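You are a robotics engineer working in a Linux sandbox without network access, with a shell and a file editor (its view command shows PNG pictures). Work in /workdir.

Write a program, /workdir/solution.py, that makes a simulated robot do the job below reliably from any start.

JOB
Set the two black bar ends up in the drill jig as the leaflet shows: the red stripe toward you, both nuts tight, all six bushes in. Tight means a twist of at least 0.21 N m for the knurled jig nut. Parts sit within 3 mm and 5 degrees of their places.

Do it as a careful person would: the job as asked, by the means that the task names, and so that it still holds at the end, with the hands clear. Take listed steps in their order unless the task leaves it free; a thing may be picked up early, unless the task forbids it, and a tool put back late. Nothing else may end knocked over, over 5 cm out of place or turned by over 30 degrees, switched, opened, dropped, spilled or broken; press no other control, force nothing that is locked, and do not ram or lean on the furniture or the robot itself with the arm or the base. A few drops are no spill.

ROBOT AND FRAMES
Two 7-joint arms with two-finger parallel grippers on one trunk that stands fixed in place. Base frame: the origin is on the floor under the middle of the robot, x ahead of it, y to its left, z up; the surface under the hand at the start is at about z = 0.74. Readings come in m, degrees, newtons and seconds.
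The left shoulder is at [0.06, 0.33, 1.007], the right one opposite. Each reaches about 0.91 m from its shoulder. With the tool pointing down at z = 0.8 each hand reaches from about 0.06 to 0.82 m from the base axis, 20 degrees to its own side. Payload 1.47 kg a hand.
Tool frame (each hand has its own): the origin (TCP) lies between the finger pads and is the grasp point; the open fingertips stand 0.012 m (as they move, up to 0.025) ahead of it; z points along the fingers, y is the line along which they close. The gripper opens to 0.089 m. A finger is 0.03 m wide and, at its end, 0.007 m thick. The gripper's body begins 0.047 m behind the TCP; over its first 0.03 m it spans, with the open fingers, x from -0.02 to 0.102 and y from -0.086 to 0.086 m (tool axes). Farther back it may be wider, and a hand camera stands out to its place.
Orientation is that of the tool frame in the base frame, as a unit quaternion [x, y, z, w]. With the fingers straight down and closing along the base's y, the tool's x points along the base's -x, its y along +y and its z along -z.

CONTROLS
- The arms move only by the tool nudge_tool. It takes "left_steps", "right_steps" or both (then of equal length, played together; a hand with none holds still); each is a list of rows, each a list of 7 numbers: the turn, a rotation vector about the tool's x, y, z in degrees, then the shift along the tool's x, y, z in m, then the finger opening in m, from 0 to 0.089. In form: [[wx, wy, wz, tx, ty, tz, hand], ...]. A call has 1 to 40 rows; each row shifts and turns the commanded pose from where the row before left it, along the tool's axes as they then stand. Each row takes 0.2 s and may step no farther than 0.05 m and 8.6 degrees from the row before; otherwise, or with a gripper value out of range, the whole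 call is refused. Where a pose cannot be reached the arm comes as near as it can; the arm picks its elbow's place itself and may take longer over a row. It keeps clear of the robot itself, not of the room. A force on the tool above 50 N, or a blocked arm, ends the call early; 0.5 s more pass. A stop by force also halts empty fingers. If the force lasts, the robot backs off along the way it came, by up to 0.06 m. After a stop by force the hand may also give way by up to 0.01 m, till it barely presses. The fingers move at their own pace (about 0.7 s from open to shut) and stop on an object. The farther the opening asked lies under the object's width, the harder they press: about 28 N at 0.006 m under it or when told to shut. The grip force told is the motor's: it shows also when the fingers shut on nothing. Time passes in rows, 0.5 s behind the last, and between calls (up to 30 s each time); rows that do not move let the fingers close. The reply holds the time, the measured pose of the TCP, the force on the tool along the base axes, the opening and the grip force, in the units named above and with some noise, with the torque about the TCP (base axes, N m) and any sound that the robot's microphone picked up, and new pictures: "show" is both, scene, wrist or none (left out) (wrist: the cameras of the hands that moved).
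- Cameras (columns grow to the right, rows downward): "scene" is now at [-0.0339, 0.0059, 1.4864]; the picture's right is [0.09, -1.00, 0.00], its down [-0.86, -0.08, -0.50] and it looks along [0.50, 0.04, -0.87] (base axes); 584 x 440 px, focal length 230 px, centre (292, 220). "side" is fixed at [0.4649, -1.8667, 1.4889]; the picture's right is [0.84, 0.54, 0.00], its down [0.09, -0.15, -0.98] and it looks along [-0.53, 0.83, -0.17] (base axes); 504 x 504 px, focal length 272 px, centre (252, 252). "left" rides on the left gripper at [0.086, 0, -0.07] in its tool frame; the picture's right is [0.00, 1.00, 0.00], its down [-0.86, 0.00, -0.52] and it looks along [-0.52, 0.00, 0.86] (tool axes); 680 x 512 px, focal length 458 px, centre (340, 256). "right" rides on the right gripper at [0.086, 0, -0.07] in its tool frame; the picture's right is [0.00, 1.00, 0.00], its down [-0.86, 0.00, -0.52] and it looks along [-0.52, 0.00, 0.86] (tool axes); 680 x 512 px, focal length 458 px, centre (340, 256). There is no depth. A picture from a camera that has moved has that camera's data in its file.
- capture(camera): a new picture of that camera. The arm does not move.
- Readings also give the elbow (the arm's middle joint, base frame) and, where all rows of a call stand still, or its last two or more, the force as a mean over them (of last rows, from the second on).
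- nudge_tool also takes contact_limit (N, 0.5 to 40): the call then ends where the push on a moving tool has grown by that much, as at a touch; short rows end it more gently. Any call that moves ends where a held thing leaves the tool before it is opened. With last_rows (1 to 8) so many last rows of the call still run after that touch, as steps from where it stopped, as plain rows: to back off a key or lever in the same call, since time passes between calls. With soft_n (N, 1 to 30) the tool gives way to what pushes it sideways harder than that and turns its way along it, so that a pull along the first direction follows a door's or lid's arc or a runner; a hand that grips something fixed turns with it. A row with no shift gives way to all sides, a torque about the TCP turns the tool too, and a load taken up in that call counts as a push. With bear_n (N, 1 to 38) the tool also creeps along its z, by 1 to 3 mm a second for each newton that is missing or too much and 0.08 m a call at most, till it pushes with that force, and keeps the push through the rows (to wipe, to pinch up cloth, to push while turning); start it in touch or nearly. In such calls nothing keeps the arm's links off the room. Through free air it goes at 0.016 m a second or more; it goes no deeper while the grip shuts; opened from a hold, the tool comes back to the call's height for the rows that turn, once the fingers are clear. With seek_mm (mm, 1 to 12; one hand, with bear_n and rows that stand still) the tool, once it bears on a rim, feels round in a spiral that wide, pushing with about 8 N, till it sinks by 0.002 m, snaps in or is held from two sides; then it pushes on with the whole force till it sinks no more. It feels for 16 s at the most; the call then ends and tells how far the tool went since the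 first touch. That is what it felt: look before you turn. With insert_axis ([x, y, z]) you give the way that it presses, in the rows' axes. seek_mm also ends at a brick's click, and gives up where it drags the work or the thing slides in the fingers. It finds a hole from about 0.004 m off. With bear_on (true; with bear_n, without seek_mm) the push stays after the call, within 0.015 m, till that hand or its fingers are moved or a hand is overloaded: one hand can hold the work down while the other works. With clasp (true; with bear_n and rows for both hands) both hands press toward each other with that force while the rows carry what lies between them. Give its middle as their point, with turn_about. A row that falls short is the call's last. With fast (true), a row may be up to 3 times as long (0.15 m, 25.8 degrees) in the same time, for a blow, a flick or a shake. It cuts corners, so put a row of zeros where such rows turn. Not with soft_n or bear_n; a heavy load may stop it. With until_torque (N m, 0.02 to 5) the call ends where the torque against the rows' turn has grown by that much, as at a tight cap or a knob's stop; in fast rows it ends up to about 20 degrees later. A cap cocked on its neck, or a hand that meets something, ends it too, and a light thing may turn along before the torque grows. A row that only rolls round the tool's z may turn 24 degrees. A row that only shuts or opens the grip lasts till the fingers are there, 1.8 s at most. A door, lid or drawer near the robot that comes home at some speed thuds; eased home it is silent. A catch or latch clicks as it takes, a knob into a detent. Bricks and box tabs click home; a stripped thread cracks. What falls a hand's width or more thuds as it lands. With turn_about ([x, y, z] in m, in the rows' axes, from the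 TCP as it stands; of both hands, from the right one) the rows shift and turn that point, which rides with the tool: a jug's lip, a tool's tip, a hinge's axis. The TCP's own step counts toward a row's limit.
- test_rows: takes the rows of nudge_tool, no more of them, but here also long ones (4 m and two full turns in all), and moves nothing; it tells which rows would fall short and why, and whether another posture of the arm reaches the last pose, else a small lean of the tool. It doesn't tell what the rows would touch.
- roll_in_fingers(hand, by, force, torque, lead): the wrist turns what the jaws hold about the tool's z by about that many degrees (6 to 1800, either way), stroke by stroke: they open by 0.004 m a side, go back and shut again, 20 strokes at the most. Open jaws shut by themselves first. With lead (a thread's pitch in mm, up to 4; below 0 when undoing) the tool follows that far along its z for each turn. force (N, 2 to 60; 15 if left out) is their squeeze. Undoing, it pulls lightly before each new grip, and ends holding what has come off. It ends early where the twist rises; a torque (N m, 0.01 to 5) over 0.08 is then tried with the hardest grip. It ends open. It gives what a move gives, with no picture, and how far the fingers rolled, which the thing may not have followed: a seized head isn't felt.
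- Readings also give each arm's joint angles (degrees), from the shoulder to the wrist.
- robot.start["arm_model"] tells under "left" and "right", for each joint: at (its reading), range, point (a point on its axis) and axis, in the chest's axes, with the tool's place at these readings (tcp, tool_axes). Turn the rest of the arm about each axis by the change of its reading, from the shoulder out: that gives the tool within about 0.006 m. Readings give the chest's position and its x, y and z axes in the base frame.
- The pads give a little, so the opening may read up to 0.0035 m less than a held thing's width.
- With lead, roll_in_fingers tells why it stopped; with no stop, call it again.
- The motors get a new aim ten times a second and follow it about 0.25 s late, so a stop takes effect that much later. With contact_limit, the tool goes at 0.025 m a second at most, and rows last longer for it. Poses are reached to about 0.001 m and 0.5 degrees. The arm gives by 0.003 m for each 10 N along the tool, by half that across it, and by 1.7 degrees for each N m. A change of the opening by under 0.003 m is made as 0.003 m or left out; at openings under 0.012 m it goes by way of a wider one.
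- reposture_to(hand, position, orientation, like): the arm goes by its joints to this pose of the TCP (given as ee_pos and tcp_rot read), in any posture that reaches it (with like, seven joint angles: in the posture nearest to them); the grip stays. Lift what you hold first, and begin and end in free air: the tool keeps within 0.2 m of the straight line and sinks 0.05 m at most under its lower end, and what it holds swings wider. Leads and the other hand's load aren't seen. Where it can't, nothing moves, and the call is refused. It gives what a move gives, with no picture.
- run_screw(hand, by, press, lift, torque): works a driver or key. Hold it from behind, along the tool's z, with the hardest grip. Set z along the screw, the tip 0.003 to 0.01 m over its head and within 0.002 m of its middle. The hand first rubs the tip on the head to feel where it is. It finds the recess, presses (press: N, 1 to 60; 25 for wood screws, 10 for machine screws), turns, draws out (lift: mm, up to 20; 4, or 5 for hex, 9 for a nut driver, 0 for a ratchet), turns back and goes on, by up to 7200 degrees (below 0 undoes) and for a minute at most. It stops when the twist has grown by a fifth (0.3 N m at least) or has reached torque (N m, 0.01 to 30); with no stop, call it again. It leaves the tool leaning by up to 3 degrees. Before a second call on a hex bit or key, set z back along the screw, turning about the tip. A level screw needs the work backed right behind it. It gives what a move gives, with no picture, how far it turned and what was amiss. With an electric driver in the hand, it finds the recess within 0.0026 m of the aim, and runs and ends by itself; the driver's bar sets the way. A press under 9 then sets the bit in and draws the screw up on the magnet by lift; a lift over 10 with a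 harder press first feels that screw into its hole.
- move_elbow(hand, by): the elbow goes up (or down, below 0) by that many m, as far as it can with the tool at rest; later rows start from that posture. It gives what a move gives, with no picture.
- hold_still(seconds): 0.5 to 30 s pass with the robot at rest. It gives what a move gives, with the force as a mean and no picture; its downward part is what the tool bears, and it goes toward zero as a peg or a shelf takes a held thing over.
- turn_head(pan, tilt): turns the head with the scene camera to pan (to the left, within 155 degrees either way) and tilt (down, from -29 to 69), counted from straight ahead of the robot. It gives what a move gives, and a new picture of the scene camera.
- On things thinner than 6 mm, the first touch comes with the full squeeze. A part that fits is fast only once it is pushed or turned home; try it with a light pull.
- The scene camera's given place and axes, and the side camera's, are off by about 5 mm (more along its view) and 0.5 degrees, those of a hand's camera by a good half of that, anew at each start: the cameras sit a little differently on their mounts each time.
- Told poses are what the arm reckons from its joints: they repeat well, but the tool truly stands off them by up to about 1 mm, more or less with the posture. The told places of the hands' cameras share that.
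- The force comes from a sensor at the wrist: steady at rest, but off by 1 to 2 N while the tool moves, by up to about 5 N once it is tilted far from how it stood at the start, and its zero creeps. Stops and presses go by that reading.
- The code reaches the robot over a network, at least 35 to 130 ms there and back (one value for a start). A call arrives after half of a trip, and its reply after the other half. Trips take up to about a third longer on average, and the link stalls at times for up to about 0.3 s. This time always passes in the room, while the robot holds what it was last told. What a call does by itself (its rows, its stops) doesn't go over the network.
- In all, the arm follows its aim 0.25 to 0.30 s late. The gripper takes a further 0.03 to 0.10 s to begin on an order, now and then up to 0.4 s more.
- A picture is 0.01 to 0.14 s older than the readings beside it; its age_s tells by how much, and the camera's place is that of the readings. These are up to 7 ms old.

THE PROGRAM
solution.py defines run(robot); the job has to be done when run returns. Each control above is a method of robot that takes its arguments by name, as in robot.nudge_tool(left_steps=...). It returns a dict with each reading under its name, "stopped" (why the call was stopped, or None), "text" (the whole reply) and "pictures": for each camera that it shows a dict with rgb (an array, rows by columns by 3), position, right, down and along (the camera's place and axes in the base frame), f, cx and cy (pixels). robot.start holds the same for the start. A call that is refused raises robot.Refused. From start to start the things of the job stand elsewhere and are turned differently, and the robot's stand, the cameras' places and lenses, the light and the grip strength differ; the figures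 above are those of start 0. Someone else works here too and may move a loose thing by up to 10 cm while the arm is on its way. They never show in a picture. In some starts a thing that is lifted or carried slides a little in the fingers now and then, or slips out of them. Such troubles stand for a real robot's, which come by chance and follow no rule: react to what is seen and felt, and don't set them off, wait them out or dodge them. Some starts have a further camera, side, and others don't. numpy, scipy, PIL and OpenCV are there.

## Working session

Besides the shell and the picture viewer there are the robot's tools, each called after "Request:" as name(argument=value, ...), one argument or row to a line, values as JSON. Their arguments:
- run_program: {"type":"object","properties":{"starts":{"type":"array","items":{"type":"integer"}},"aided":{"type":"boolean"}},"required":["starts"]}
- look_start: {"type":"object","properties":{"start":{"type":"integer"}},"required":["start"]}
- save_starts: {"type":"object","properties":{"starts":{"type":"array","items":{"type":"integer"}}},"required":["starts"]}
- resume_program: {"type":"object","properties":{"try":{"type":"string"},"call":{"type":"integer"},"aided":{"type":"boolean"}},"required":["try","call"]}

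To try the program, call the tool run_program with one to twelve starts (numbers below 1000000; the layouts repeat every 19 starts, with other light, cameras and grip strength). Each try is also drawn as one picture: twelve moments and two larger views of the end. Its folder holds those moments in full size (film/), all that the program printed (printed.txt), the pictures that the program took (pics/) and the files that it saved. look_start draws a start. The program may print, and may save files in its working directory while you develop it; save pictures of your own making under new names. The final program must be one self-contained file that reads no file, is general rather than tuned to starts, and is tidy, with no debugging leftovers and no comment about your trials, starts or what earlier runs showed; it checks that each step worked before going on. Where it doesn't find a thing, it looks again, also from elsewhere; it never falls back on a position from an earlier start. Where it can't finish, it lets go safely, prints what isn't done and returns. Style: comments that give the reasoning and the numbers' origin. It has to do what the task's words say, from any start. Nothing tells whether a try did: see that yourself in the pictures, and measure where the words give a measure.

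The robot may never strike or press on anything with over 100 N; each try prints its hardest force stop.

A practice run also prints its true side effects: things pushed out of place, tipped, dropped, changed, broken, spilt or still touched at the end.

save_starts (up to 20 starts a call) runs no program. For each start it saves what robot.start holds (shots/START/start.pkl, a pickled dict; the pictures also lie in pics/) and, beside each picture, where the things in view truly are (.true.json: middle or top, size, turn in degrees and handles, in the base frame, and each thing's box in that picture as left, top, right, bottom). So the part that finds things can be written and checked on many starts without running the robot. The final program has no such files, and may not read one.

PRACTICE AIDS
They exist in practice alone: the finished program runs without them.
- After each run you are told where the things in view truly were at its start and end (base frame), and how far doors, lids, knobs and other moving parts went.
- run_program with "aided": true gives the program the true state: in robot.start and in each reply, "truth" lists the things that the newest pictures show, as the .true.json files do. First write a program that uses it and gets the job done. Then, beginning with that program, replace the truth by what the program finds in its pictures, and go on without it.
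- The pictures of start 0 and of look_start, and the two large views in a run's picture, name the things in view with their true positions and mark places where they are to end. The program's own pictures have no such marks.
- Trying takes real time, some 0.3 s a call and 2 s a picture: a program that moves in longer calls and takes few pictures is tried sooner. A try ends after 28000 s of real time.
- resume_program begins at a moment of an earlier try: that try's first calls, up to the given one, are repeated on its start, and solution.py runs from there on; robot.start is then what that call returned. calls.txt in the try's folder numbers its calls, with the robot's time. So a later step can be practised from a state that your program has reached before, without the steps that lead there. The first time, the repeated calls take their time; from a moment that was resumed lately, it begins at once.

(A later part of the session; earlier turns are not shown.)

```bash
cd /workdir && cat src/p8_job.py
```

```text
# ------------------------------------------------------------------- the job

# Where a part is tried in turn: mm toward the shoulder, mm to the side, and degrees about its axis.
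TRIES = [(0, 0, 0), (0, 0, 0), (0.7, 0, 0), (0, 0.7, 0), (0, -0.7, 0), (-0.8, 0, 0), (1.2, 1, 0), (1.2, -1, 0)]
BUSH_TRIES = [(0, 0, turn) for turn in (0, 30, -30, 0, 15, -15)]
LEEWAY = 2.6 * MM       # a part that is home is seen up to 1.8 mm higher


class Job(Bench):
    def work(self):
        while self.todo:
            self.carry_out(self.todo[0])
            del self.todo[0]

    def carry_out(self, step):
        """Does a step.  Whatever goes wrong, it frees the hand, looks over the bench and tries again."""
        self.left.missed, self.right.missed = [], []
        for attempt in range(15):
            self.whim = np.clip(attempt - 2, 0, 4)
            try:
                if attempt:
                    self.free_hand()
                if attempt or self.vacant is None:
                    self.survey(attempt)
                if step.kind is BAR:
                    self.clear_the_way()
                return self.tighten(step) if step.tighten else self.bring(step)
            except Trouble as trouble:
                print(f"Trying to {step}: {trouble}.")
                if isinstance(trouble, Lost) or attempt and not self.missing(step.kind):
                    self.fallen.add(step.kind)
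        raise Trouble(f"there is no way to {step}")

    def bring(self, step):
        # One that is stuck in its seat comes first.  Of two loose ones, the one
        # that lies farther left goes to the left side, which is done first.
        base = self.plate if step.kind in BUSHES else self.jig
        part = max((part for part in self.parts if part.kind is step.kind),
                   key=lambda part: (part.base is base, part.frame[1, 3]), default=None)
        if part is None:
            raise Trouble("none is to be seen")
        seat = shifted(step.seat, UP * part.kind.stop * MM)
        for _ in range(5):              # one that is upside down takes up to four moves to stand up
            choice = self.plan(part, part.frame, base.frame @ seat)
            if choice:
                break
            if not (self.move_aside(part, base.frame @ seat) or any(map(self.move_aside, self.neighbours(part)))):
                break
        if choice is None:
            self.drag_out(part)
            raise Lost(f"the {part} was hemmed in, and has been dragged out")
        self.take(part, *choice)
        try:
            self.insert(base, seat)
        except Lost:                    # if it slipped out over its seat, it may have fallen into it
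            if np.linalg.norm((part.frame - base.frame @ seat)[:2, 3]) > 5 * MM:
                raise
            part.pass_to(base)
            part.place = pose(*seat[:3, 3], yaw_of(part.place))
        self.withdraw(choice[1])
        self.confirm(part, (base.frame @ step.seat)[2, 3], part.kind.stop * MM)
        self.parts.remove(part)
        self.seated.append(part)

    def tighten(self, step):
        """Runs a nut down its thread (M8, 1.25 mm a turn) to 0.3 N m, which is well over the 0.21 asked for."""
        nut = min((part for part in self.seated if part.kind is NUT),
                  key=lambda part: distance(part.frame, self.jig.frame @ step.seat))
        # A rolling arm swings its elbow far out, and over the left nut that brings the left one to the wall.
        holds = self.holds(nut, nut.frame, nut.frame)
        roomy = [hold for hold in holds if hold[1] is self.right or step.seat[1, 3] < 0]
        choice = self.choose(nut, roomy or holds, nut.frame)
        if choice is None:
            raise Trouble("no hand can reach it")
        self.reach_for(nut, *choice)
        hand, stopped = self.hand, None
        for _ in range(6):              # a call lasts a minute, or about three turns; it takes six
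            stopped = hand.call("roll_in_fingers", hand=hand.name, by=1800, force=20, torque=0.3, lead=1.25)["stopped"]
            hand.aim = hand.tool
            if stopped:
                break
        self.withdraw(choice[1])
        self.confirm(nut, (self.jig.frame @ step.seat)[2, 3], 0)
        if "rose to the torque" not in (stopped or ""):
            raise Trouble(f"it doesn't take the torque ({stopped})")

    def confirm(self, part, z, allowed):
        """Sees that a part is at most so much above its home at the height z; else notes where it is."""
        home = at_height(part.frame, z)
        starts = [shifted(home, UP * up * MM) for up in range(0, 13, 3)]
        for _ in range(2):              # from close by, and then from higher up
            share = refit(part, starts, [self.hand.look()], (0.6, 0.6, 1.5, 1.5, 1.5, 1), self.known, reach=8)
            self.rise()
            if share > 0.5:
                break
        if share <= 0.5:
            part.frame = home
            self.lose(part)
            raise Lost(f"the {part} isn't to be seen in its place")
        proud = part.frame[2, 3] - z
        if proud > allowed + LEEWAY:
            part.askew = 3
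            raise Trouble(f"the {part} stands {proud / MM:.0f} mm too high")
        part.frame, part.askew = shifted(home, UP * proud * (proud > LEEWAY)), 0

    def lose(self, part):
        """The next survey is to look for a part anew."""
        if part in self.parts:
            part.pass_to(None)

    # Making room

    def clear_the_way(self):
        """Moves the parts out that the bar ends, which overhang the jig, would hem in."""
        ghosts = [Part(BAR, self.jig.frame @ step.seat) for step in STEPS if step.kind is BAR]
        points = cKDTree(np.vstack([ghost.skin[:, :2] for ghost in ghosts]))
        for part in [part for part in self.parts if part.base is None and part.kind is not BAR]:
            gap = points.query(part.skin[:, :2])[0].min()
            if gap < 0.07:
                self.parts += ghosts
                hemmed_in = gap < 0.015 or not self.holds(part, part.frame, part.frame)
                del self.parts[-2:]
                if hemmed_in:
                    self.move_aside(part)

    def neighbours(self, part):
        """The loose parts that lie so near to one that they may keep the fingers from it."""
        points = cKDTree(part.skin)
        return [other for other in self.parts
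                if other is not part and other.base is None and points.query(other.skin)[0].min() < 0.03]

    def move_aside(self, part, target=None):
        """Stands a part up at a free place from where it can be taken to its target; tells if it has moved it.

        If that can't be done in one go, it is laid on its side where it can be stood up.
        One that is upside down gains by any move.  The target is over the jig, unless one is given.
        """
        kind = part.kind
        if target is None:
            target = at_height(self.jig.frame, OVER_ALL)
        stands = kind.rests[:1] if upright(part.frame) else kind.rocks + kind.rests[:1]

        def leads_on(spot):
            if upright(spot):
                return self.plan(part, kind.settled(spot), target)
            return any(leads_on(stood) for rest in stands for stood, _ in self.placings(part, spot, rest))

        for rest in stands + kind.rests[1:]:
            for spot, choice in islice(self.placings(part, part.frame, rest), 30):
                if part.frame[2, 2] < -0.5 and not upright(spot) or leads_on(spot):
                    self.take(part, *choice)
                    self.put_down(spot)
                    if spot[2, 2] < -0.5:
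                        raise Lost(f"the {part} was set down where it may topple")
                    return True
        return False

    def drag_out(self, part):
        """Slides a part into the open: the plate by pressing on it, any other by what the fingers can nip of it."""
        ways, pressing = self.ways_to_drag(part), part.kind is PLATE and upright(part.frame)

        def serves(hand, grip, shift):
            return np.isfinite(self.best_turn(hand, part, shifted(part.frame, shift), grip, [pose()])[0])

        for grip, hand in product(PRESSES if pressing else nips(part), self.hands):
            if ways and grip.clears(part.shape) and serves(hand, grip, np.zeros(3)):
                for shift in (shift for shift in ways if serves(hand, grip, shift)):
                    self.reach_for(part, hand, grip, part.frame)
                    if pressing:
                        hand.wipe(shift, 12)
                    else:
                        hand.set_fingers(0)     # it may turn between them, to any width
                        hand.feel(shifted(hand.aim, shift), 3 * MM, 8)
                    return self.withdraw(grip)
        raise Trouble(f"no hand can take the {part}")

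    # Taking

    def reach_for(self, part, hand, grip, frame):
        """Brings a hand's open fingers round a part, which is taken to be in the like pose frame."""
        part.frame = frame
        self.change_to(hand)
        tool = part.frame @ grip.tool
        hand.set_fingers(grip.wide)
        hand.travel(*stations(tool))
        # Look from 90 mm up, and again with the fingertips 8 mm over it.
        up = way_out(tool)
        over = part.skin[:, 2].max() + 8 * MM - lowest(finger_shape(grip.wide), tool)
        views = []
        for height, slack, reach in ((0.09, 4, 14), (over, 1, 6)):
            if hand.feel(shifted(part.frame @ grip.tool, up * height), 5 * MM, 6):
                raise Trouble(f"the fingers met something over the {part}")
            views.append(hand.look())
            part.fit(views, slack, slack, self.known, reach, starts=5)
            # Unless something hides it, it has to show in the newest picture: someone may have moved it.
            # The share of its edges met is over 0.4 if it is there, and 0.1 to 0.3 if not.
            if (self.in_sight(part, views[-1])
                    and fit(part, views[-1:], (0.3, 0.3, 0.3, 0, 0, 0), self.known, reach=2) < 0.3):
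                self.lose(part)
                raise Trouble(f"the {part} isn't where it was")
        tool = part.frame @ grip.tool
        tool = shifted(tool, up * max(BENCH - lowest(hand_shape(grip.wide), tool), 0))
        hand.move(shifted(tool, up * over))
        hand.feel(tool, 3 * MM, 6)
        if hand.tool[2, 3] > tool[2, 3] + 2 * MM:
            raise Trouble(f"the fingers met something beside the {part}")

    def take(self, part, hand, grip, frame):
        self.reach_for(part, hand, grip, frame)
        if grip is FLUSH:
            hand.feel(shifted(hand.aim, UP * -2.5 * MM), 1 * MM, 2)
        width = hand.set_fingers(grip.shut)
        if not grip.fits(width):
            raise Trouble(f"the fingers shut to {width / MM:.1f} mm on the {part}")
        hand.part, hand.grip, at_edge = part, grip, part.base is self.block
        part.pass_to(hand)
        part.place = shifted(part.place, (0, -(part.place @ grip.tool)[1, 3], 0))    # the pads have centred it
        hand.move(shifted(hand.aim, UP * 18 * MM), 4 * MM)
        # The block stands at the bench's front edge, and what falls to the floor is gone: so lift away from it.
        inward = at_height(shifted(hand.aim, (0.07, 0, 0)), CARRY)
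        if at_edge and hand.is_handy(inward):
            hand.move(inward)
        self.rise()

    def rise(self):
        if self.hand.aim[2, 3] < CARRY - MM:
            self.hand.move(at_height(self.hand.aim, CARRY))

    # Setting down

    def carry(self, frame, height):
        """Brings the held part so many mm over a place.

        Gives the like pose that the hand holds it for, and whether it met something on its way down.
        """
        hand, part = self.hand, self.hand.part
        cost, frame = self.best_turn(hand, part, frame, hand.grip)
        if not np.isfinite(cost):
            raise OutOfReach(f"the hand can't bring the {part} there")
        tool = frame @ inverse(part.place)
        above = shifted(tool, UP * height * MM)
        if distance(hand.aim, above) > 5 * MM or np.linalg.norm(turn_between(hand.aim, above)) > 5:
            self.rise()
            hand.travel(*stations(tool))
        return frame, hand.feel(above, 5 * MM, 6)

    def see_hold(self, view):
        """A part may have slid down between the pads, or swung about the line between them; tells if it is found."""
        hand, part = self.hand, self.hand.part
        pads, before = hand.tool @ hand.grip.pinch, part.frame
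        starts = [shifted(pads @ pose(pitch=pitch) @ inverse(pads) @ before, UP * -slid * MM)
                  for pitch in (0, 6, -6, 12, -12) for slid in (0, 3, 6, -3)]
        found = refit(part, starts, [view], (0.5, 0.3, 1.2, 0.5, 2, 0.7), self.known, pivot=pads, reach=8) > 0.45
        if not found:
            part.frame = before
        return found

    def insert(self, base, seat):
        """Puts the held part into its seat; if it sticks, draws it out and tries anew."""
        hand, part = self.hand, self.hand.part
        height = part.kind.depth + 10
        for inward, aside, turn in BUSH_TRIES if part.kind in BUSHES else TRIES:
            with suppress(OutOfReach):
                frame, touched = self.carry(base.frame @ seat @ pose(yaw=turn), height)
                place, view = inverse(base.frame) @ frame, hand.look()
                if touched or not self.see_hold(view):
                    raise Trouble(f"the {part} isn't in the fingers as it was, or something is in its way")
                self.see_base(base, view)
                # A push makes the arm give way outward, so it starts 0.3 mm toward the shoulder.
                toward = unit((hand.arm.shoulder - frame[:3, 3]) * (1, 1, 0))
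                shift = (0.3 + inward) * toward + aside * np.cross(UP, toward)
                tool = shifted(base.frame @ place @ inverse(part.place), shift * MM)
                if self.push_home(tool):
                    hand.let_go(base)
                    part.place = place
                    return
                hand.move(shifted(hand.aim, UP * 8 * MM), 2 * MM)
                hand.move(shifted(tool, UP * height * MM), 4 * MM)
        raise Trouble(f"the {part} doesn't go in")

    def see_base(self, base, view):
        """The tool stands off its told pose by up to 1 mm, by posture: so the seat is found in this very one."""
        hand, above = self.hand, self.hand.aim
        if hand.part.kind is PLATE:     # it hides the jig, which has to be seen from beside it
            hand.move(shifted(above, base.frame[:3, :3] @ (-0.08, 0, 0.02)))
            view = hand.look()
        share = fit(base, [view], (1, 1, 0.5, 0, 0, 0.3), self.known)
        if hand.aim is not above:
            hand.move(above)
        if share < 0.45:
            raise Trouble(f"the place for the {hand.part} doesn't look as it should")

    def push_home(self, tool):
        """Lowers the held part from just over its seat; tells whether the tool got down to its pose."""
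        hand, kind = self.hand, self.hand.part.kind
        force = 8 if kind is NUT else 12

        def short():
            return (hand.tool[2, 3] - tool[2, 3]) / MM

        hand.settle(shifted(tool, UP * (kind.depth + 2.5) * MM))
        # Aimed 5 mm into the seat, the arm pushes with about 8 N if the part stays on the rim.
        hand.feel(shifted(tool, UP * (kind.depth - 5) * MM), 1.5 * MM, force)
        if short() > kind.depth - 3 and kind not in BUSHES:
            # On a chamfer, giving way to the side (0.2 mm for each N) lets it slide in.
            tool = shifted(tool, np.clip(0.2 * hand.read("force") * (1, 1, 0), -1, 1) * MM)
            hand.feel(shifted(tool, UP * (kind.depth - 6) * MM), 1 * MM, force)
        if short() > kind.depth - 3:
            return False
        if short() < 7 or not hand.feel(shifted(tool, UP * 4 * MM), 3 * MM, force):
            hand.feel(shifted(tool, UP * -4 * MM), 1.5 * MM, force)
        return short() < 2.5

    def put_down(self, spot):
        """Sets the held part down at a free spot on the bench."""
        hand, part, grip = self.hand, self.hand.part, self.hand.grip
        frame, touched = self.carry(spot, 20)
        if not touched:
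            if self.see_hold(hand.look()):
                hand.move(shifted(frame @ inverse(part.place), UP * 5 * MM), 4 * MM)
            hand.feel(at_height(hand.aim, (frame @ inverse(part.place))[2, 3] - 8 * MM), 1 * MM, 2.5)
        hand.let_go(None)
        part.frame, part.askew = part.kind.settled(frame), 0
        self.withdraw(grip)
        self.rise()

    def withdraw(self, grip):
        self.hand.set_fingers(grip.wide)
        self.hand.move(shifted(self.hand.aim, way_out(self.hand.aim) * 25 * MM), 5 * MM)

    def free_hand(self):
        """Sets down what the hand holds, and lifts the hand clear."""
        hand, part = self.hand, self.hand.part
        if part:
            self.rise()
            for rest in part.kind.rests:
                for spot in self.free_spots(part, rest):
                    if hand.part and np.isfinite(self.best_turn(hand, part, spot, hand.grip)[0]):
                        with suppress(OutOfReach):
                            self.put_down(spot)
        if hand.part:                   # with no free spot in reach, it goes on what lies below
            hand.feel(at_height(hand.aim, BENCH), 4 * MM, 4)
            hand.let_go(None)
        hand.set_fingers(max(hand.opening, hand.read("width") + 7 * MM))
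        self.rise()


def run(robot):
    job = Job(robot)
    try:
        job.work()
    except Trouble as trouble:
        print(f"Giving up, since {trouble}.  Not done: {'; '.join(map(str, job.todo))}.")
        with suppress(Trouble):
            job.free_hand()
    with suppress(Trouble):
        job.hand.park()
```

```bash
cd /workdir && cat src/p6_parts.py
```

```text
# ----------------------------------------------------------------- the parts

@dataclass
class Grip:
    """A way to hold a part."""
    width: float            # between the pads
    tool: np.ndarray        # the tool, in the part's frame
    pinch: np.ndarray       # the middle of the contact, in the tool's frame
    cost: float

    @property
    def wide(self):
        """The opening on the way there and back: 3.5 mm to spare on either side."""
        return self.width + 7 * MM

    @property
    def shut(self):
        """The opening that gives the full squeeze."""
        return self.width - 7 * MM

    def fits(self, opening):
        """Whether the part is between the pads, which give by up to 3.5 mm."""
        return -4.5 * MM < opening - self.width < 1.5 * MM

    def suits(self, frame):
        """Whether the hand is off the bench, leans under 70 degrees and closes within 52 of level."""
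        tool = frame @ self.tool
        return tool[2, 2] < -0.34 and abs(tool[2, 1]) < 0.79 and lowest(hand_shape(self.wide), tool) > BENCH + 0.3 * MM

    def clears(self, shape):
        """Whether the hand touches the part with its pads alone."""
        return hand_shape(self.width + 2 * MM).gap(apply(inverse(self.tool), shape.skin)) > 0


def way_out(tool):
    """The steepest way that keeps a part in the middle between open fingers, as the shift for each m of rise."""
    up = UP - tool[:3, 1] * tool[2, 1]
    return up / up[2]


def stations(tool):
    """The poses on the way down to a grip: at the height for carrying, at 90 mm over it, and there."""
    return [at_height(tool, CARRY), shifted(tool, way_out(tool) * 0.09), tool]


ASIDE = 5               # the cost of a grip that serves only to set a part down elsewhere
ROUND = 15              # a round part is tried from every 15 degrees


def pinch(width, z, yaw=0, x=0, y=0, pitch=0, roll=0, lean=0, off=0, depth=5, cost=0):
    """A grip on a point of a part, which lies depth behind the fingertips and off from their middle (mm).

    yaw, pitch and roll turn the line along which the fingers close; lean turns the hand about that line.
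    """
    contact = pose(off * MM, 0, tip_length(width * MM) - depth * MM)
    line = pose(x * MM, y * MM, z * MM, yaw, pitch, roll)
    return Grip(width * MM, line @ tool_pose(0, 0, 0, lean=lean) @ inverse(contact), contact, cost)


def leant(width, z, offs=(2, 5, 8, 11), cost=ASIDE, **line):
    """Taken with the hand leant one way and set down with it leant the other, a part is turned over.

    The nearer to a corner of the pads it is held, the farther the hand can lean over the bench.
    """
    return [pinch(width, z, lean=lean, off=side * off, depth=4, cost=cost + off / 4, **line)
            for lean in range(5, 360, 10) for off in offs for side in (1, -1)]


def end_to_end(length):
    """This takes a round part that has rolled up against something."""
    return [pinch(length, length / 2, roll=90, off=off, depth=3, cost=ASIDE + 2) for off in (0, 11, -11)]


def nips(part):
    """Grips that get no more than a corner of the pads round some of a part as it lies; the deepest first."""
    skin, grips = part.skin, []
    square = cv2.minAreaRect(skin[:, :2].astype(np.float32))[2]
    for yaw, lean in product(square + np.arange(0, 360, 15), (0, 10, -10, 20, -20, 40, -40, 60, -60)):
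        # The pads are 30 mm wide, and their lower corner stays 1 mm over what the part lies on.
        height = skin[:, 2].min() + (1 + 15 * abs(np.sin(np.radians(lean)))) * MM
        ahead = pose(yaw=yaw)[:3, 0]
        along = skin @ ahead
        for out in np.array([9, 6, 3, 0, -4, -9]) * MM:
            for place in (along.min() - out, along.max() + out):
                tips = shifted(tool_pose(0, 0, height, yaw, lean), place * ahead)
                x, y, z = apply(inverse(tips), skin).T
                inset = np.minimum(15 * MM - np.abs(x), -z)
                if inset.max() < 3 * MM:
                    continue
                low, high = y[inset > -MM].min(), y[inset > -MM].max()
                depth = min(inset[np.abs(y - side) < 0.5 * MM].max() for side in (low, high))
                width = np.ceil((high - low) / MM) * MM
                if depth > 2 * MM and 8 * MM < width < OPEN - 7 * MM:
                    tool = inverse(part.frame) @ tips @ pose(y=(low + high) / 2, z=-tip_length(width))
                    grips.append(Grip(width, tool, pose(), abs(lean) / 20 - min(depth / MM, 7)))
    return sorted(grips, key=lambda grip: grip.cost)


@dataclass(eq=False)
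class Kind:
    name: str
    shape: Shape
    colour: str
    repeats: int                # it is the same after every so many degrees about its z
    grips: list
    depth: float                # mm from where it enters its seat to where it is let go,
    stop: float = 0.0           # and from there to where it is home
    rests: tuple = ((0, 0),)    # pitch and roll when it stands as it should, and when it has fallen over
    tumbles: list = ()          # the grips for when it has
    rocks: tuple = ()           # pitch and roll from which it rocks upright by itself

    @cached_property
    def turns(self):
        return [pose(yaw=yaw) for yaw in range(0, 360, self.repeats)]

    @cached_property
    def fallen_grips(self):
        return [grip for grip in self.tumbles if grip.clears(self.shape)]

    def stances(self, rest, z, step):
        """Its poses in one of its ways to rest at the height z, with the yaw in steps."""
        tilt = pose(pitch=rest[0], roll=rest[1])
        span = self.repeats if upright(tilt) else 360
        return [pose(z=z - lowest(self.shape, tilt), yaw=yaw) @ tilt for yaw in range(0, span, step)]

    def settled(self, frame):
        """Its pose once it has been let go on the bench in some pose."""
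        standing = pose(*frame[:2, 3], yaw=yaw_of(frame)) @ self.stances(self.rests[0], BENCH, 360)[0]
        return standing if upright(frame) else frame


def bush(name, radius, bore, colour):
    """A bush looks round, but its pin goes into the plate only within 15 degrees of every quarter turn.

    The pads hold it 8 mm off their middle, which keeps them clear of its neighbour.
    """
    return Kind(name, bush_shape(radius, bore), colour, 90,
                [pinch(2 * radius, 18, yaw, off=-8) for yaw in range(0, 90, 15)], 11,
                rests=((0, 0), (90, 0), (180, 0)),
                tumbles=leant(2 * radius, 18) + leant(2 * radius - 4, 4, (8, 11)) + end_to_end(22))


# On its side a spigot rests on its collar and its post's end.
SPIGOT = Kind("spigot", spigot_shape(), "metal", ROUND, [pinch(22, 35)], 16,
              rests=((0, 0), (101.3, 0), (180, 0)), tumbles=leant(22, 40) + leant(30, 21, (2, 8)) + end_to_end(48))
# In its pocket a saddle can be held only by its ends: beside it stands a stud.
SADDLE = Kind("saddle", saddle_shape(), "metal", 180, [pinch(30, 16, 90), pinch(44, 21, cost=ASIDE)], 8,
              rests=((0, 0), (90, 0), (0, 90), (180, 0)), tumbles=leant(44, 17) + leant(44, 11) + leant(30, 10, yaw=90))
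# Held by the ring, a bar end is put on the spigot most exactly.  Held by the tube, it can be rolled by 55 degrees
# before a finger meets the bench: from its back onto its side.  Held by the bent end, it can be rolled on to
# 20 degrees off upright, which is past its last rest at 34; all the way takes more room for the arm.
BAR = Kind("bar end", bar_shape(), "black", 360,
           [grip for yaw in (0, 180) for grip in (pinch(32.6, 11, yaw), pinch(22, 10, yaw, x=60, cost=ASIDE))], 22,
           rests=((1.3, 0), (3.6, 85.7), (3.6, -85.7), (-8, 140), (-10, 180), (6, 34), (6, -34)),
           rocks=((4.2, 20), (4.2, -20)),
           tumbles=[pinch(22, 12.5, yaw, x=x, roll=roll, cost=ASIDE + abs(x - 60) / 20)
                    for x, yaw, roll in product((34, 60, 80), (0, 180), range(0, 360, 30))]
           + [pinch(22, 33, x=122, pitch=-40.5, roll=roll, lean=lean, off=off, cost=ASIDE)
              for roll, lean, off in product((90, -90), range(0, 360, 15), (8, -8))])
SLEEVE = Kind("sleeve", ring_shape(0, 35, 10, 5), "red", ROUND, [pinch(20, 27)], STUD_TOP,
              rests=((0, 0), (90, 0)), tumbles=leant(20, 25) + end_to_end(35))
PLATE = Kind("bridge plate", plate_shape(), "metal", 360,
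             [pinch(56, 8, yaw, y=y, cost=abs(y) / 10) for y in range(-30, 31, 10) for yaw in (90, -90)], STUD_TOP - 35)
# The fingertips have more friction than the bench, so from 8 N on the plate slides along under them.
PRESSES = [pinch(30, 12, yaw, depth=-0.5) for yaw in range(0, 360, 90)]
# A washer is so thin that the fingertips reach 4 mm past it where they can; it then slides down the last
# of its stud by itself.  Where it lies flat, they go down till they touch what it lies on.
FLUSH = pinch(23, 6.5, cost=4)
WASHER = Kind("washer", ring_shape(0, 5, 11.5, 5), "metal", ROUND, [pinch(23, 1), FLUSH], STUD_TOP - 54, stop=7,
              rests=((0, 0), (90, 0)), tumbles=leant(23, 2.5, cost=0))
# A nut slides down its stud to where the thread begins.
NUT = Kind("nut", nut_shape(), "black", ROUND, [pinch(29.5, 11)], STUD_TOP - 60, stop=8,
           rests=((0, 0), (49, 0), (90, 0), (180, 0)), tumbles=leant(29.5, 13) + leant(29.5, 10.5) + end_to_end(17))
BUSHES = SMALL, MIDDLE, LARGE = (bush("small bush", 6, 2.7, "metal"), bush("middle bush", 7, 3.7, "black"),
                                 bush("large bush", 8, 4.7, "brass"))

# What stands in the parts block: how far from its middle, either way, and how high over its top (mm).
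IN_BLOCK = {SPIGOT: (150, -15), WASHER: (205, 9), SMALL: (100, -10), MIDDLE: (60, -10), LARGE: (20, -10)}


@dataclass(eq=False)
class Step:
    """Putting a part in its seat (in the jig's frame, or for a bush in the plate's), or tightening it there."""
    kind: Kind
    seat: np.ndarray
    tighten: bool = False

    def __str__(self):
        side = {-1: "right ", 0: "", 1: "left "}[np.sign(self.seat[1, 3])]
        return f"{'tighten' if self.tighten else 'put in'} the {side}{self.kind.name}"


def pair(kind, x, y, z, yaw=0):
    return [Step(kind, pose(x * MM, side * y * MM, z * MM, yaw)) for side in (1, -1)]


# In the leaflet's order (mm).  The first nut is gone over again, in case the second one has eased it.
# The small bushes lie farthest from the stripe; all fit 45 degrees off the way they stand in the block.
NUTS = pair(NUT, POCKET_X, STUD_Y, 52)
STEPS = [*pair(SPIGOT, HOLE_X, LANE_Y, -16), *pair(SADDLE, POCKET_X, LANE_Y, -8), *pair(BAR, HOLE_X, LANE_Y, 10.3),
         *pair(SLEEVE, POCKET_X, STUD_Y, 0), Step(PLATE, pose(POCKET_X * MM, 0, 35 * MM)),
         *pair(WASHER, POCKET_X, STUD_Y, 47), *NUTS, *[Step(NUT, NUTS[i].seat, tighten=True) for i in (0, 1, 0)],
         *pair(SMALL, 18, LANE_Y, 1, 45), *pair(MIDDLE, 0, LANE_Y, 1, 45), *pair(LARGE, -18, LANE_Y, 1, 45)]


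class Part(Thing):
    def __init__(self, kind, frame, base=None, askew=0):
        super().__init__(kind.shape, frame, base)
        self.kind = kind
        self.askew = askew          # by how many degrees it may be tilted otherwise than is thought

    def __str__(self):
        return self.kind.name

    def fit(self, views, across, yaw, known, reach=6, starts=1):
        """Fits it where it rests, from so many mm and degrees off; gives the share of its edges met.

        A shiny side mirrors the wood, and a fit may catch on the top alone; so it can start from up to five places.
        """
        slack = (across, across, 0.5 + self.askew / 3, self.askew, self.askew, yaw)
        shifts = np.array([(0, 0, 0), (1, 0, 0), (-1, 0, 0), (0, 1, 0), (0, -1, 0)]) * 0.75 * across * MM
        frames = [shifted(self.frame, shift) for shift in shifts[:starts]]
        return refit(self, frames, views, slack, known, pivot=pose(*self.frame[:3, 3]), reach=reach)


def likeness(part, share, views, known):
    """The share of edges met times the agreement in colour.

    It is 0.4 to 1 for a true part, and 0.25 at most for what only resembles one.
    """
    return share * agreement(part, part.kind.colour, views, known)


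def matches(kind, views, known, grounds, rests):
    """What might be a kind of part among the things not known yet, each with its likeness; the best first.

    grounds are heights, each with an area of the map.
    """
    found = []
    for (z, area), rest in product(grounds, rests):
        for frame in search(kind.shape, kind.colour, kind.stances(rest, z, 4), views, known, area)[:4]:
            part = Part(kind, frame)
            if kind is PLATE:           # only the stripe tells its front from its back
                part.frame = max((frame, frame @ pose(yaw=180)),
                                 key=lambda turned: agreement(Thing(STRIPE, turned), "red", views, []))
            part.fit(views, 3, 4, known)        # a long one may get only part of the way in one fit
            found.append((likeness(part, part.fit(views, 3, 4, known), views, known), part))
    return sorted(found, key=lambda match: -match[0])


def puzzle_out(kind, starts, views, known):
    """The likeness and the part in its best pose, if it may lean on things at any angle.

    It is fitted freely from each start, and then from ever smaller shifts and turns of the best poses so far.
    """
    middle, size = pose(*kind.shape.skin.mean(0)), np.ptp(kind.shape.corners, axis=0).max()

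    def match(frame):
        part = Part(kind, frame, askew=1)
        share = fit(part, views, (4, 4, 4, 12, 12, 12), known, pivot=frame @ middle, reach=12)
        return likeness(part, share, views, known), part

    found = [match(frame) for frame in starts]
    for spread in np.linspace(1, 0.2, 80):
        found.sort(key=lambda match: -match[0])
        jolt = twist(spread * RANDOM.normal(size=6) * np.repeat([5 * MM, 25 * MM / size], 3))
        found.append(match(found[RANDOM.integers(min(4, len(found)))][1].frame @ middle @ jolt @ inverse(middle)))
    score, part = max(found, key=lambda match: match[0])
    if kind in (SLEEVE, WASHER) and part.frame[2, 2] < 0:       # their ends are alike
        part.frame = part.frame @ pose(z=kind.shape.corners[:, 2].max(), pitch=180)
    if kind.repeats <= 90:      # how a round part is turned about its axis doesn't show, so its y is taken as level
        part.frame = part.frame @ pose(yaw=np.degrees(np.arctan2(part.frame[2, 1], part.frame[2, 0])))
    part.frame = shifted(part.frame, UP * max(BENCH - lowest(part.shape, part.frame), 0))
    return score, part


def colour_met(part, frames, views):
    """For each of some poses of a part, how much of its colour the pictures show at its top."""
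    core = part.shape.skin[part.shape.skin[:, 2] > part.shape.corners[:, 2].max() - 8 * MM] * (0.8, 0.8, 1)
    scores = np.zeros(len(frames))
    for view in views:
        pixels = view.project(np.array([apply(frame, core) for frame in frames]))[0].astype(np.float32)
        mask = view.mask(part.kind.colour).astype(np.float32)
        scores += cv2.remap(mask, pixels[..., 0], pixels[..., 1], cv2.INTER_LINEAR).mean(1)
    return scores


def strays(views, known, area):
    """Points in whatever else stands on the bench (nothing there is over 75 mm tall)."""
    plain = [view.mask("bench") & ~view.mask("beech") for view in views]
    other = [grow(grow(view.clear & ~bench & ~view.covered(known, 4), -3), 3) for view, bench in zip(views, plain)]
    points, standing = [], area
    for z in BENCH + np.arange(2, 76, 4) * MM:
        standing = standing & np.any([view.on_map(mask, z) > 0.5 for view, mask in zip(views, other)], axis=0)
        standing &= np.all([view.on_map(grow(grow(mask, -4), 4), z) < 0.5 for view, mask in zip(views, plain)], axis=0)
        points.append(MAP[standing] + UP * z)
    return np.vstack(points)
```

```bash
cd /workdir && cat src/p7_bench.py
```

```text
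# --------------------------------------------------------- knowing the bench

class Bench:
    """The two hands, and all that they have found on the bench."""

    def __init__(self, robot):
        readings = dict(robot.start)
        self.left, self.right = self.hands = [Hand(robot, name, readings) for name in HANDS]
        self.start_views = [hand.view(robot.start) for hand in self.hands]
        self.room = Room(self.start_views)
        for hand, other in zip(self.hands, self.hands[::-1]):
            hand.room, hand.other = self.room, other
        self.hand = self.left           # the one at work; the other is parked
        self.jig = self.block = None
        self.jig_by = {}                # where each arm reckons the jig to be
        self.todo = list(STEPS)
        self.parts = []                 # those that are still to go in
        self.seated = []
        self.fallen = set()             # the kinds of part of which one may lie anyhow
        self.strays = np.zeros((0, 3))
        self.vacant = None              # the area that has been seen free of things that aren't the job's
        self.whim = 0                   # after setbacks costs are varied by so much, so that other ways get a turn

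    @property
    def known(self):
        return [thing for thing in (self.jig, self.block, *self.parts, *self.seated) if thing]

    @property
    def plate(self):
        """The bridge plate, once it is on the jig."""
        return next((part for part in self.seated if part.kind is PLATE), None)

    def survey(self, attempt):
        """Looks over the bench and finds what is on it."""
        self.change_to(self.left)
        views = self.overview(attempt)
        if self.left not in self.jig_by:
            self.room.survey(views + self.start_views)
            stances = [pose(z=JIG_TOP, yaw=yaw) for yaw in range(-20, 21, 2)]
            self.jig = Thing(JIG, self.locate("jig", JIG, "green", stances, views, []))
            self.calibrate()
            self.room.survey(views + self.start_views)      # now to 2 mm instead of 8
        self.room.blank_leaflets(views)
        self.parts = [part for part in self.parts if part.base not in (None, self.block)]
        # Colours alone can't tell a part in its place in the block from one that has fallen across it.
        self.find_block(views, self.fallen if attempt % 2 == 0 else ())
        for kind in (PLATE, BAR, SLEEVE, SADDLE, NUT, *IN_BLOCK):
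            for _ in range(self.missing(kind) * (kind not in self.fallen)):
                found = matches(kind, views, self.known, [(BENCH, self.room.area)], kind.rests[:1])
                self.parts += [part for score, part in found[:1] if score > 0.3]
        if self.vacant is not None:     # what is still missing has fallen, or has been knocked over
            for kind in dict.fromkeys(step.kind for step in self.todo):
                self.find_fallen(kind, views)
        self.strays = strays(views, self.known, self.room.area)
        taken = cKDTree(self.strays[:, :2]).query(MAP[..., :2], distance_upper_bound=3 * MM)[0] < 1
        vacant = self.room.area & ~grow(grow(taken, 6), -6)
        self.vacant = vacant if self.vacant is None else vacant | self.vacant       # a stray may prove to be a part

    def overview(self, attempt):
        """Pictures from 0.4 m up: two look left, two right, and one at the front corner that a finger hides in those.

        What they have missed may show from farther ahead or farther back.
        """
        self.left.set_fingers(OPEN)
        row = ((self.room.wall - 0.2, 90), (0.08, 90), (-0.05, -90), (0.2, -90))
        spots = [(x, y, yaw) for x in (0.47, *((), (), (0.6,), (0.33,))[attempt % 4]) for y, yaw in row]
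        spots.insert(3, (0.33, -0.1, -90))
        return self.views_from([tool_pose(x, y, 1.08, yaw, lean=10) for x, y, yaw in spots])

    def views_from(self, tools):
        """Pictures from those of some poses that the hand can get to."""
        views = []
        for tool in tools:
            with suppress(OutOfReach):
                self.hand.travel(tool)
                views.append(self.hand.look())
        return views

    def locate(self, name, shape, colour, stances, views, known):
        frames = search(shape, colour, stances, views, known, self.room.area)
        if not frames:
            raise Trouble(f"the {name} isn't to be seen")
        return frames[0]

    def change_to(self, hand):
        if hand.other.at_work:
            hand.other.park()
        self.hand = hand
        if hand in self.jig_by:
            self.jig.frame = self.jig_by[hand]
        elif self.jig_by:
            self.calibrate()

    def calibrate(self):
        """Learns how a camera sits on its hand, from four pictures of the jig with only the wrist turned."""
        hand = self.hand
        away = self.jig.frame[:2, 3] - hand.arm.shoulder[:2]
        spot = hand.arm.shoulder[:2] + unit(away) * min(np.linalg.norm(away), 0.64)
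        yaw = np.degrees(np.arctan2(away[1], away[0]))      # there the wrist would be at its stop
        views = self.views_from([tool_pose(*spot, 0.94, yaw + turn) for turn in (45, 135, 225, 315)])
        rough = self.jig.frame
        # The search widens, since a mount that is 8 mm off makes 30 px.
        # A true fit meets about 0.9 of the edges, a false one half of them.
        for reach in (14, 28, 42, 56) if len(views) > 2 else ():
            if fit(self.jig, views, (10, 10, 0, 0, 0, 2), self.known, reach=reach, calibrate=True) > 0.7:
                self.jig_by[hand] = self.jig.frame
                return
            self.jig.frame, hand.camera.mount = rough, np.eye(4)
        raise Trouble(f"the {hand.name} camera doesn't show the jig as it should be")

    def find_block(self, views, but):
        """Finds the parts block, and what stands in it but for some kinds of part."""
        stances = [pose(z=BLOCK_TOP, yaw=yaw) for yaw in range(-20, 21)]
        block = self.block = Thing(BLOCK, self.locate("parts block", BLOCK, "beech", stances, views, [self.jig]))
        parts = [Part(kind, block.frame @ pose(0, side * y * MM, z * MM), block)
                 for kind, (y, z) in IN_BLOCK.items() for side in (1, -1)]
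        fit(block, views, (3, 0, 0.5, 0, 0, 2), self.known + parts, reach=10)
        # The washers hide its ends, so the colours of what stands in it tell its place lengthwise.
        shifts = np.arange(-40, 41)
        frames = [block.frame @ pose(y=y * MM) for y in shifts]
        scores = np.array([colour_met(part, [frame @ part.place for frame in frames], views) for part in parts])
        best = np.argmax(scores.sum(0) - 0.01 * np.abs(shifts))
        block.frame = frames[best]
        for index in np.argsort(-scores[:, best]):
            # A full place scores 0.7 or more, an empty one 0.
            if scores[index, best] > 0.35 and self.missing(parts[index].kind) and parts[index].kind not in but:
                self.parts.append(parts[index])

    def find_fallen(self, kind, views):
        """Finds the missing parts of a kind, however they lie: roughly in the overview, then from close by."""
        if self.missing(kind) == 0:
            return
        plates = [part for part in self.parts + self.seated if part.kind is PLATE]
        grounds = [(BENCH, self.vacant)]
        # It may lie on the block, on the plate, on the jig, or on what stands up to 35 mm high in the jig.
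        for thing, top in [(self.block, 0), *product(plates, [12]), *product([self.jig], (0, 18, 35))]:
            area = thing.outside(MAP.reshape(-1, 3) + UP * thing.frame[2, 3]).reshape(MAP.shape[:2]) < 3 * MM
            grounds.append((thing.frame[2, 3] + top * MM, area))
        for view, plate in product(views, plates):
            view.look_past(plate)
        spots = []
        for _, rough in matches(kind, views, self.known, grounds, kind.rests):
            spot = rough.skin.mean(0) * (1, 1, 0)
            if len(spots) == 5 or self.missing(kind) == 0:
                break
            if not self.vacant[np.linalg.norm(MAP - spot, axis=2) < 2 * CELL].any() or any(
                    np.linalg.norm(spot - other) < 0.025 for other in spots):
                continue
            spots.append(spot)
            close = self.close_views(spot, 0.92 if kind in (BAR, PLATE) else 0.88) or views
            for view, plate in product(close, plates):
                view.look_past(plate)
            near = [(z, area & (np.linalg.norm(MAP - spot, axis=2) < 0.1)) for z, area in grounds]
            resting = matches(kind, close, self.known, near, kind.rests)
            score, part = puzzle_out(kind, [rough.frame, *(part.frame for _, part in resting)], close, self.known)
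            if resting and resting[0][0] > score - 0.03:        # then it lies flat, which tells its tilt best
                score, part = resting[0]
            # What lies within known things is only a piece of them, though up to half of a part fits in a hole.
            holed = (self.jig, self.block, *plates)
            within = [np.mean(thing.outside(part.skin) < -MM) * (1 if thing in holed else 2) for thing in self.known]
            if score > 0.35 and sum(within) < 0.5:
                self.parts.append(part)

    def close_views(self, spot, height):
        """Pictures of a spot from several sides, by whichever hand gets there."""
        for hand in self.hands:
            self.change_to(hand)
            hand.set_fingers(OPEN)
            views = self.views_from([shifted(tool_pose(0, 0, height, yaw), spot) for yaw in (45, 135, 225, 315)])
            if len(views) > 1:
                self.room.blank_leaflets(views)
                return views
        return []

    def missing(self, kind):
        wanted = sum(step.kind is kind and not step.tighten for step in self.todo)
        return wanted - sum(part.kind is kind for part in self.parts)

    def in_sight(self, part, view):
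        """Whether a picture should show enough of a part's edges to judge by, and strays hide few of them."""
        points = visible_edges(view, part, self.known)[0]
        sights = np.linspace(points, view.eye, 60)
        hidden = cKDTree(self.strays).query(sights, distance_upper_bound=3 * MM)[0].min(0) < 1
        return len(points) > 30 and hidden.mean() < 0.4

    # Choosing how to take hold

    def obstacles(self, part, around, reach=0.33):
        """Points on everything but a part, as far round a place as the hand reaches."""
        points = np.vstack([self.strays] + [thing.skin for thing in self.known if thing is not part])
        return points[np.linalg.norm(points[:, :2] - around[:2, 3], axis=1) < reach]

    def best_turn(self, hand, part, frame, grip, turns=None):
        """Of the like poses of a part at a place, the one in which a grip suits a hand best; and the cost."""
        points, shape = self.obstacles(part, frame), hand_shape(grip.wide)

        def gap(tool):                  # the least one on the way down
            back, gaps = inverse(tool), [0.02]
            for height in (0, 0.012, 0.025, 0.045, 0.07):
                if gaps[-1] > 0:
                    gaps.append(shape.gap(apply(back, points - way_out(tool) * height)))
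            return min(gaps)

        frames = [turned for turned in frame @ np.array(turns or part.kind.turns)
                  if grip.suits(turned) and not hand.has_missed(at_height(turned @ grip.tool, CARRY))]
        gaps = np.array([gap(turned @ grip.tool) for turned in frames])
        frames, gaps = np.array(frames)[gaps > 0.5 * MM], gaps[gaps > 0.5 * MM]
        if len(frames) == 0:
            return np.inf, None
        tools = frames @ grip.tool
        angles, costs = hand.rate([station for tool in tools for station in stations(tool)], grip.wide)
        costs = costs.reshape(len(tools), 3, -1).max(1) + 0.1 * np.abs(angles[::3, :, 6] - hand.angles[6])
        slant = 5 * np.abs(tools[:, 2, 1]) + 4 * (1 + tools[:, 2, 2])
        costs = costs.min(1) + 6 * np.exp(-gaps / (3 * MM)) + slant + self.whim * RANDOM.random(len(tools))
        return costs.min(), frames[costs.argmin()]

    def holds(self, part, source, target, aside=False):
        """The ways to take a part that may do for a target too, the best first: cost, hand, grip and like pose."""
        kind, holds = part.kind, []
        for grip in kind.grips if upright(source) and upright(target) else kind.fallen_grips:
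            if (aside or grip.cost < ASIDE) and all(any(grip.suits(frame @ turn) for turn in kind.turns)
                                                    for frame in (source, target)):
                for hand in self.hands:
                    cost, frame = self.best_turn(hand, part, source, grip)
                    # A change of hands takes time, and the right one has farther to reach.
                    cost += grip.cost + 3 * (hand is not self.hand) + (hand is self.right)
                    if np.isfinite(cost):
                        holds.append((cost, hand, grip, frame))
        return sorted(holds, key=lambda hold: hold[0])

    def choose(self, part, holds, target):
        """The hand, grip and like pose of the hold that is best with a target, or None."""
        best = (np.inf, None)
        for cost, hand, grip, frame in holds:
            if cost < best[0]:
                cost += self.best_turn(hand, part, target, grip)[0]
            if cost < best[0]:
                best = cost, (hand, grip, frame)
        return best[1]

    def plan(self, part, source, target, aside=False):
        return self.choose(part, self.holds(part, source, target, aside), target)

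    def free_spots(self, part, rest):
        """Poses for a part on the bench: the roomiest, and of those the nearest to the jig, first."""
        ghosts = [apply(self.jig.frame @ step.seat, BAR.shape.skin) for step in STEPS if step.kind is BAR]
        taken = cKDTree(np.vstack([self.obstacles(part, self.jig.frame, 1), *ghosts, self.room.leaflets.data,
                                   MAP[grow(self.room.area, 16) & ~grow(self.room.area, 15)]])[:, :2])
        cells = MAP[::10, ::10][self.room.area[::10, ::10]]
        spots = []
        for stance in part.kind.stances(rest, BENCH, 30):
            outline = apply(stance, part.shape.skin[::len(part.shape.skin) // 60])
            room = taken.query((cells[:, None] + outline)[..., :2])[0].min(1)
            costs = 0.1 * np.linalg.norm(cells[:, :2] - self.jig.frame[:2, 3], axis=1) - np.minimum(room, 0.05)
            costs[room < 0.01] = np.inf
            while np.isfinite(costs.min()):
                cell = cells[costs.argmin()]
                spots.append((costs.min(), shifted(stance, cell)))
                costs[np.linalg.norm(cells - cell, axis=1) < 0.035] = np.inf
        return [frame for _, frame in sorted(spots, key=lambda spot: spot[0])[:200]]

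    def placings(self, part, source, rest):
        """The free spots that a part can be brought to, to rest in some way; each with the choice of hold."""
        spots = self.free_spots(part, rest)
        holds = self.holds(part, source, spots[0], aside=True) if spots else []
        for spot in spots:
            choice = self.choose(part, holds, spot)
            if choice:
                yield spot, choice

    def ways_to_drag(self, part):
        """Shifts along the bench that give a part at least 8 mm more room, the roomiest first."""
        points = np.vstack([self.obstacles(part, part.frame), self.room.leaflets.data,
                            MAP[np.abs(MAP[..., 1] - self.room.wall) < CELL]])
        around, beside = cKDTree(points), cKDTree(points[:, :2])
        skin, bench = part.skin[::len(part.skin) // 300 + 1], cKDTree(MAP[self.room.area][:, :2])
        near, room = around.query(skin)[0].min(), beside.query(skin[:, :2])[0].min()
        ways = []
        for yaw, length in product(range(0, 360, 15), np.array([15, 25, 40, 60]) * MM):
            shift = pose(yaw=yaw)[:3, 0] * length
            gain = beside.query((skin + shift)[:, :2])[0].min() - room
            if (gain > 8 * MM and bench.query((skin.mean(0) + shift)[:2])[0] < CELL
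                    and around.query(np.linspace(skin, skin + shift, 9))[0].min() > min(near, 4 * MM) - MM):
                ways.append((0.2 * length - gain, shift))
        return [shift for _, shift in sorted(ways, key=lambda way: way[0])]
```

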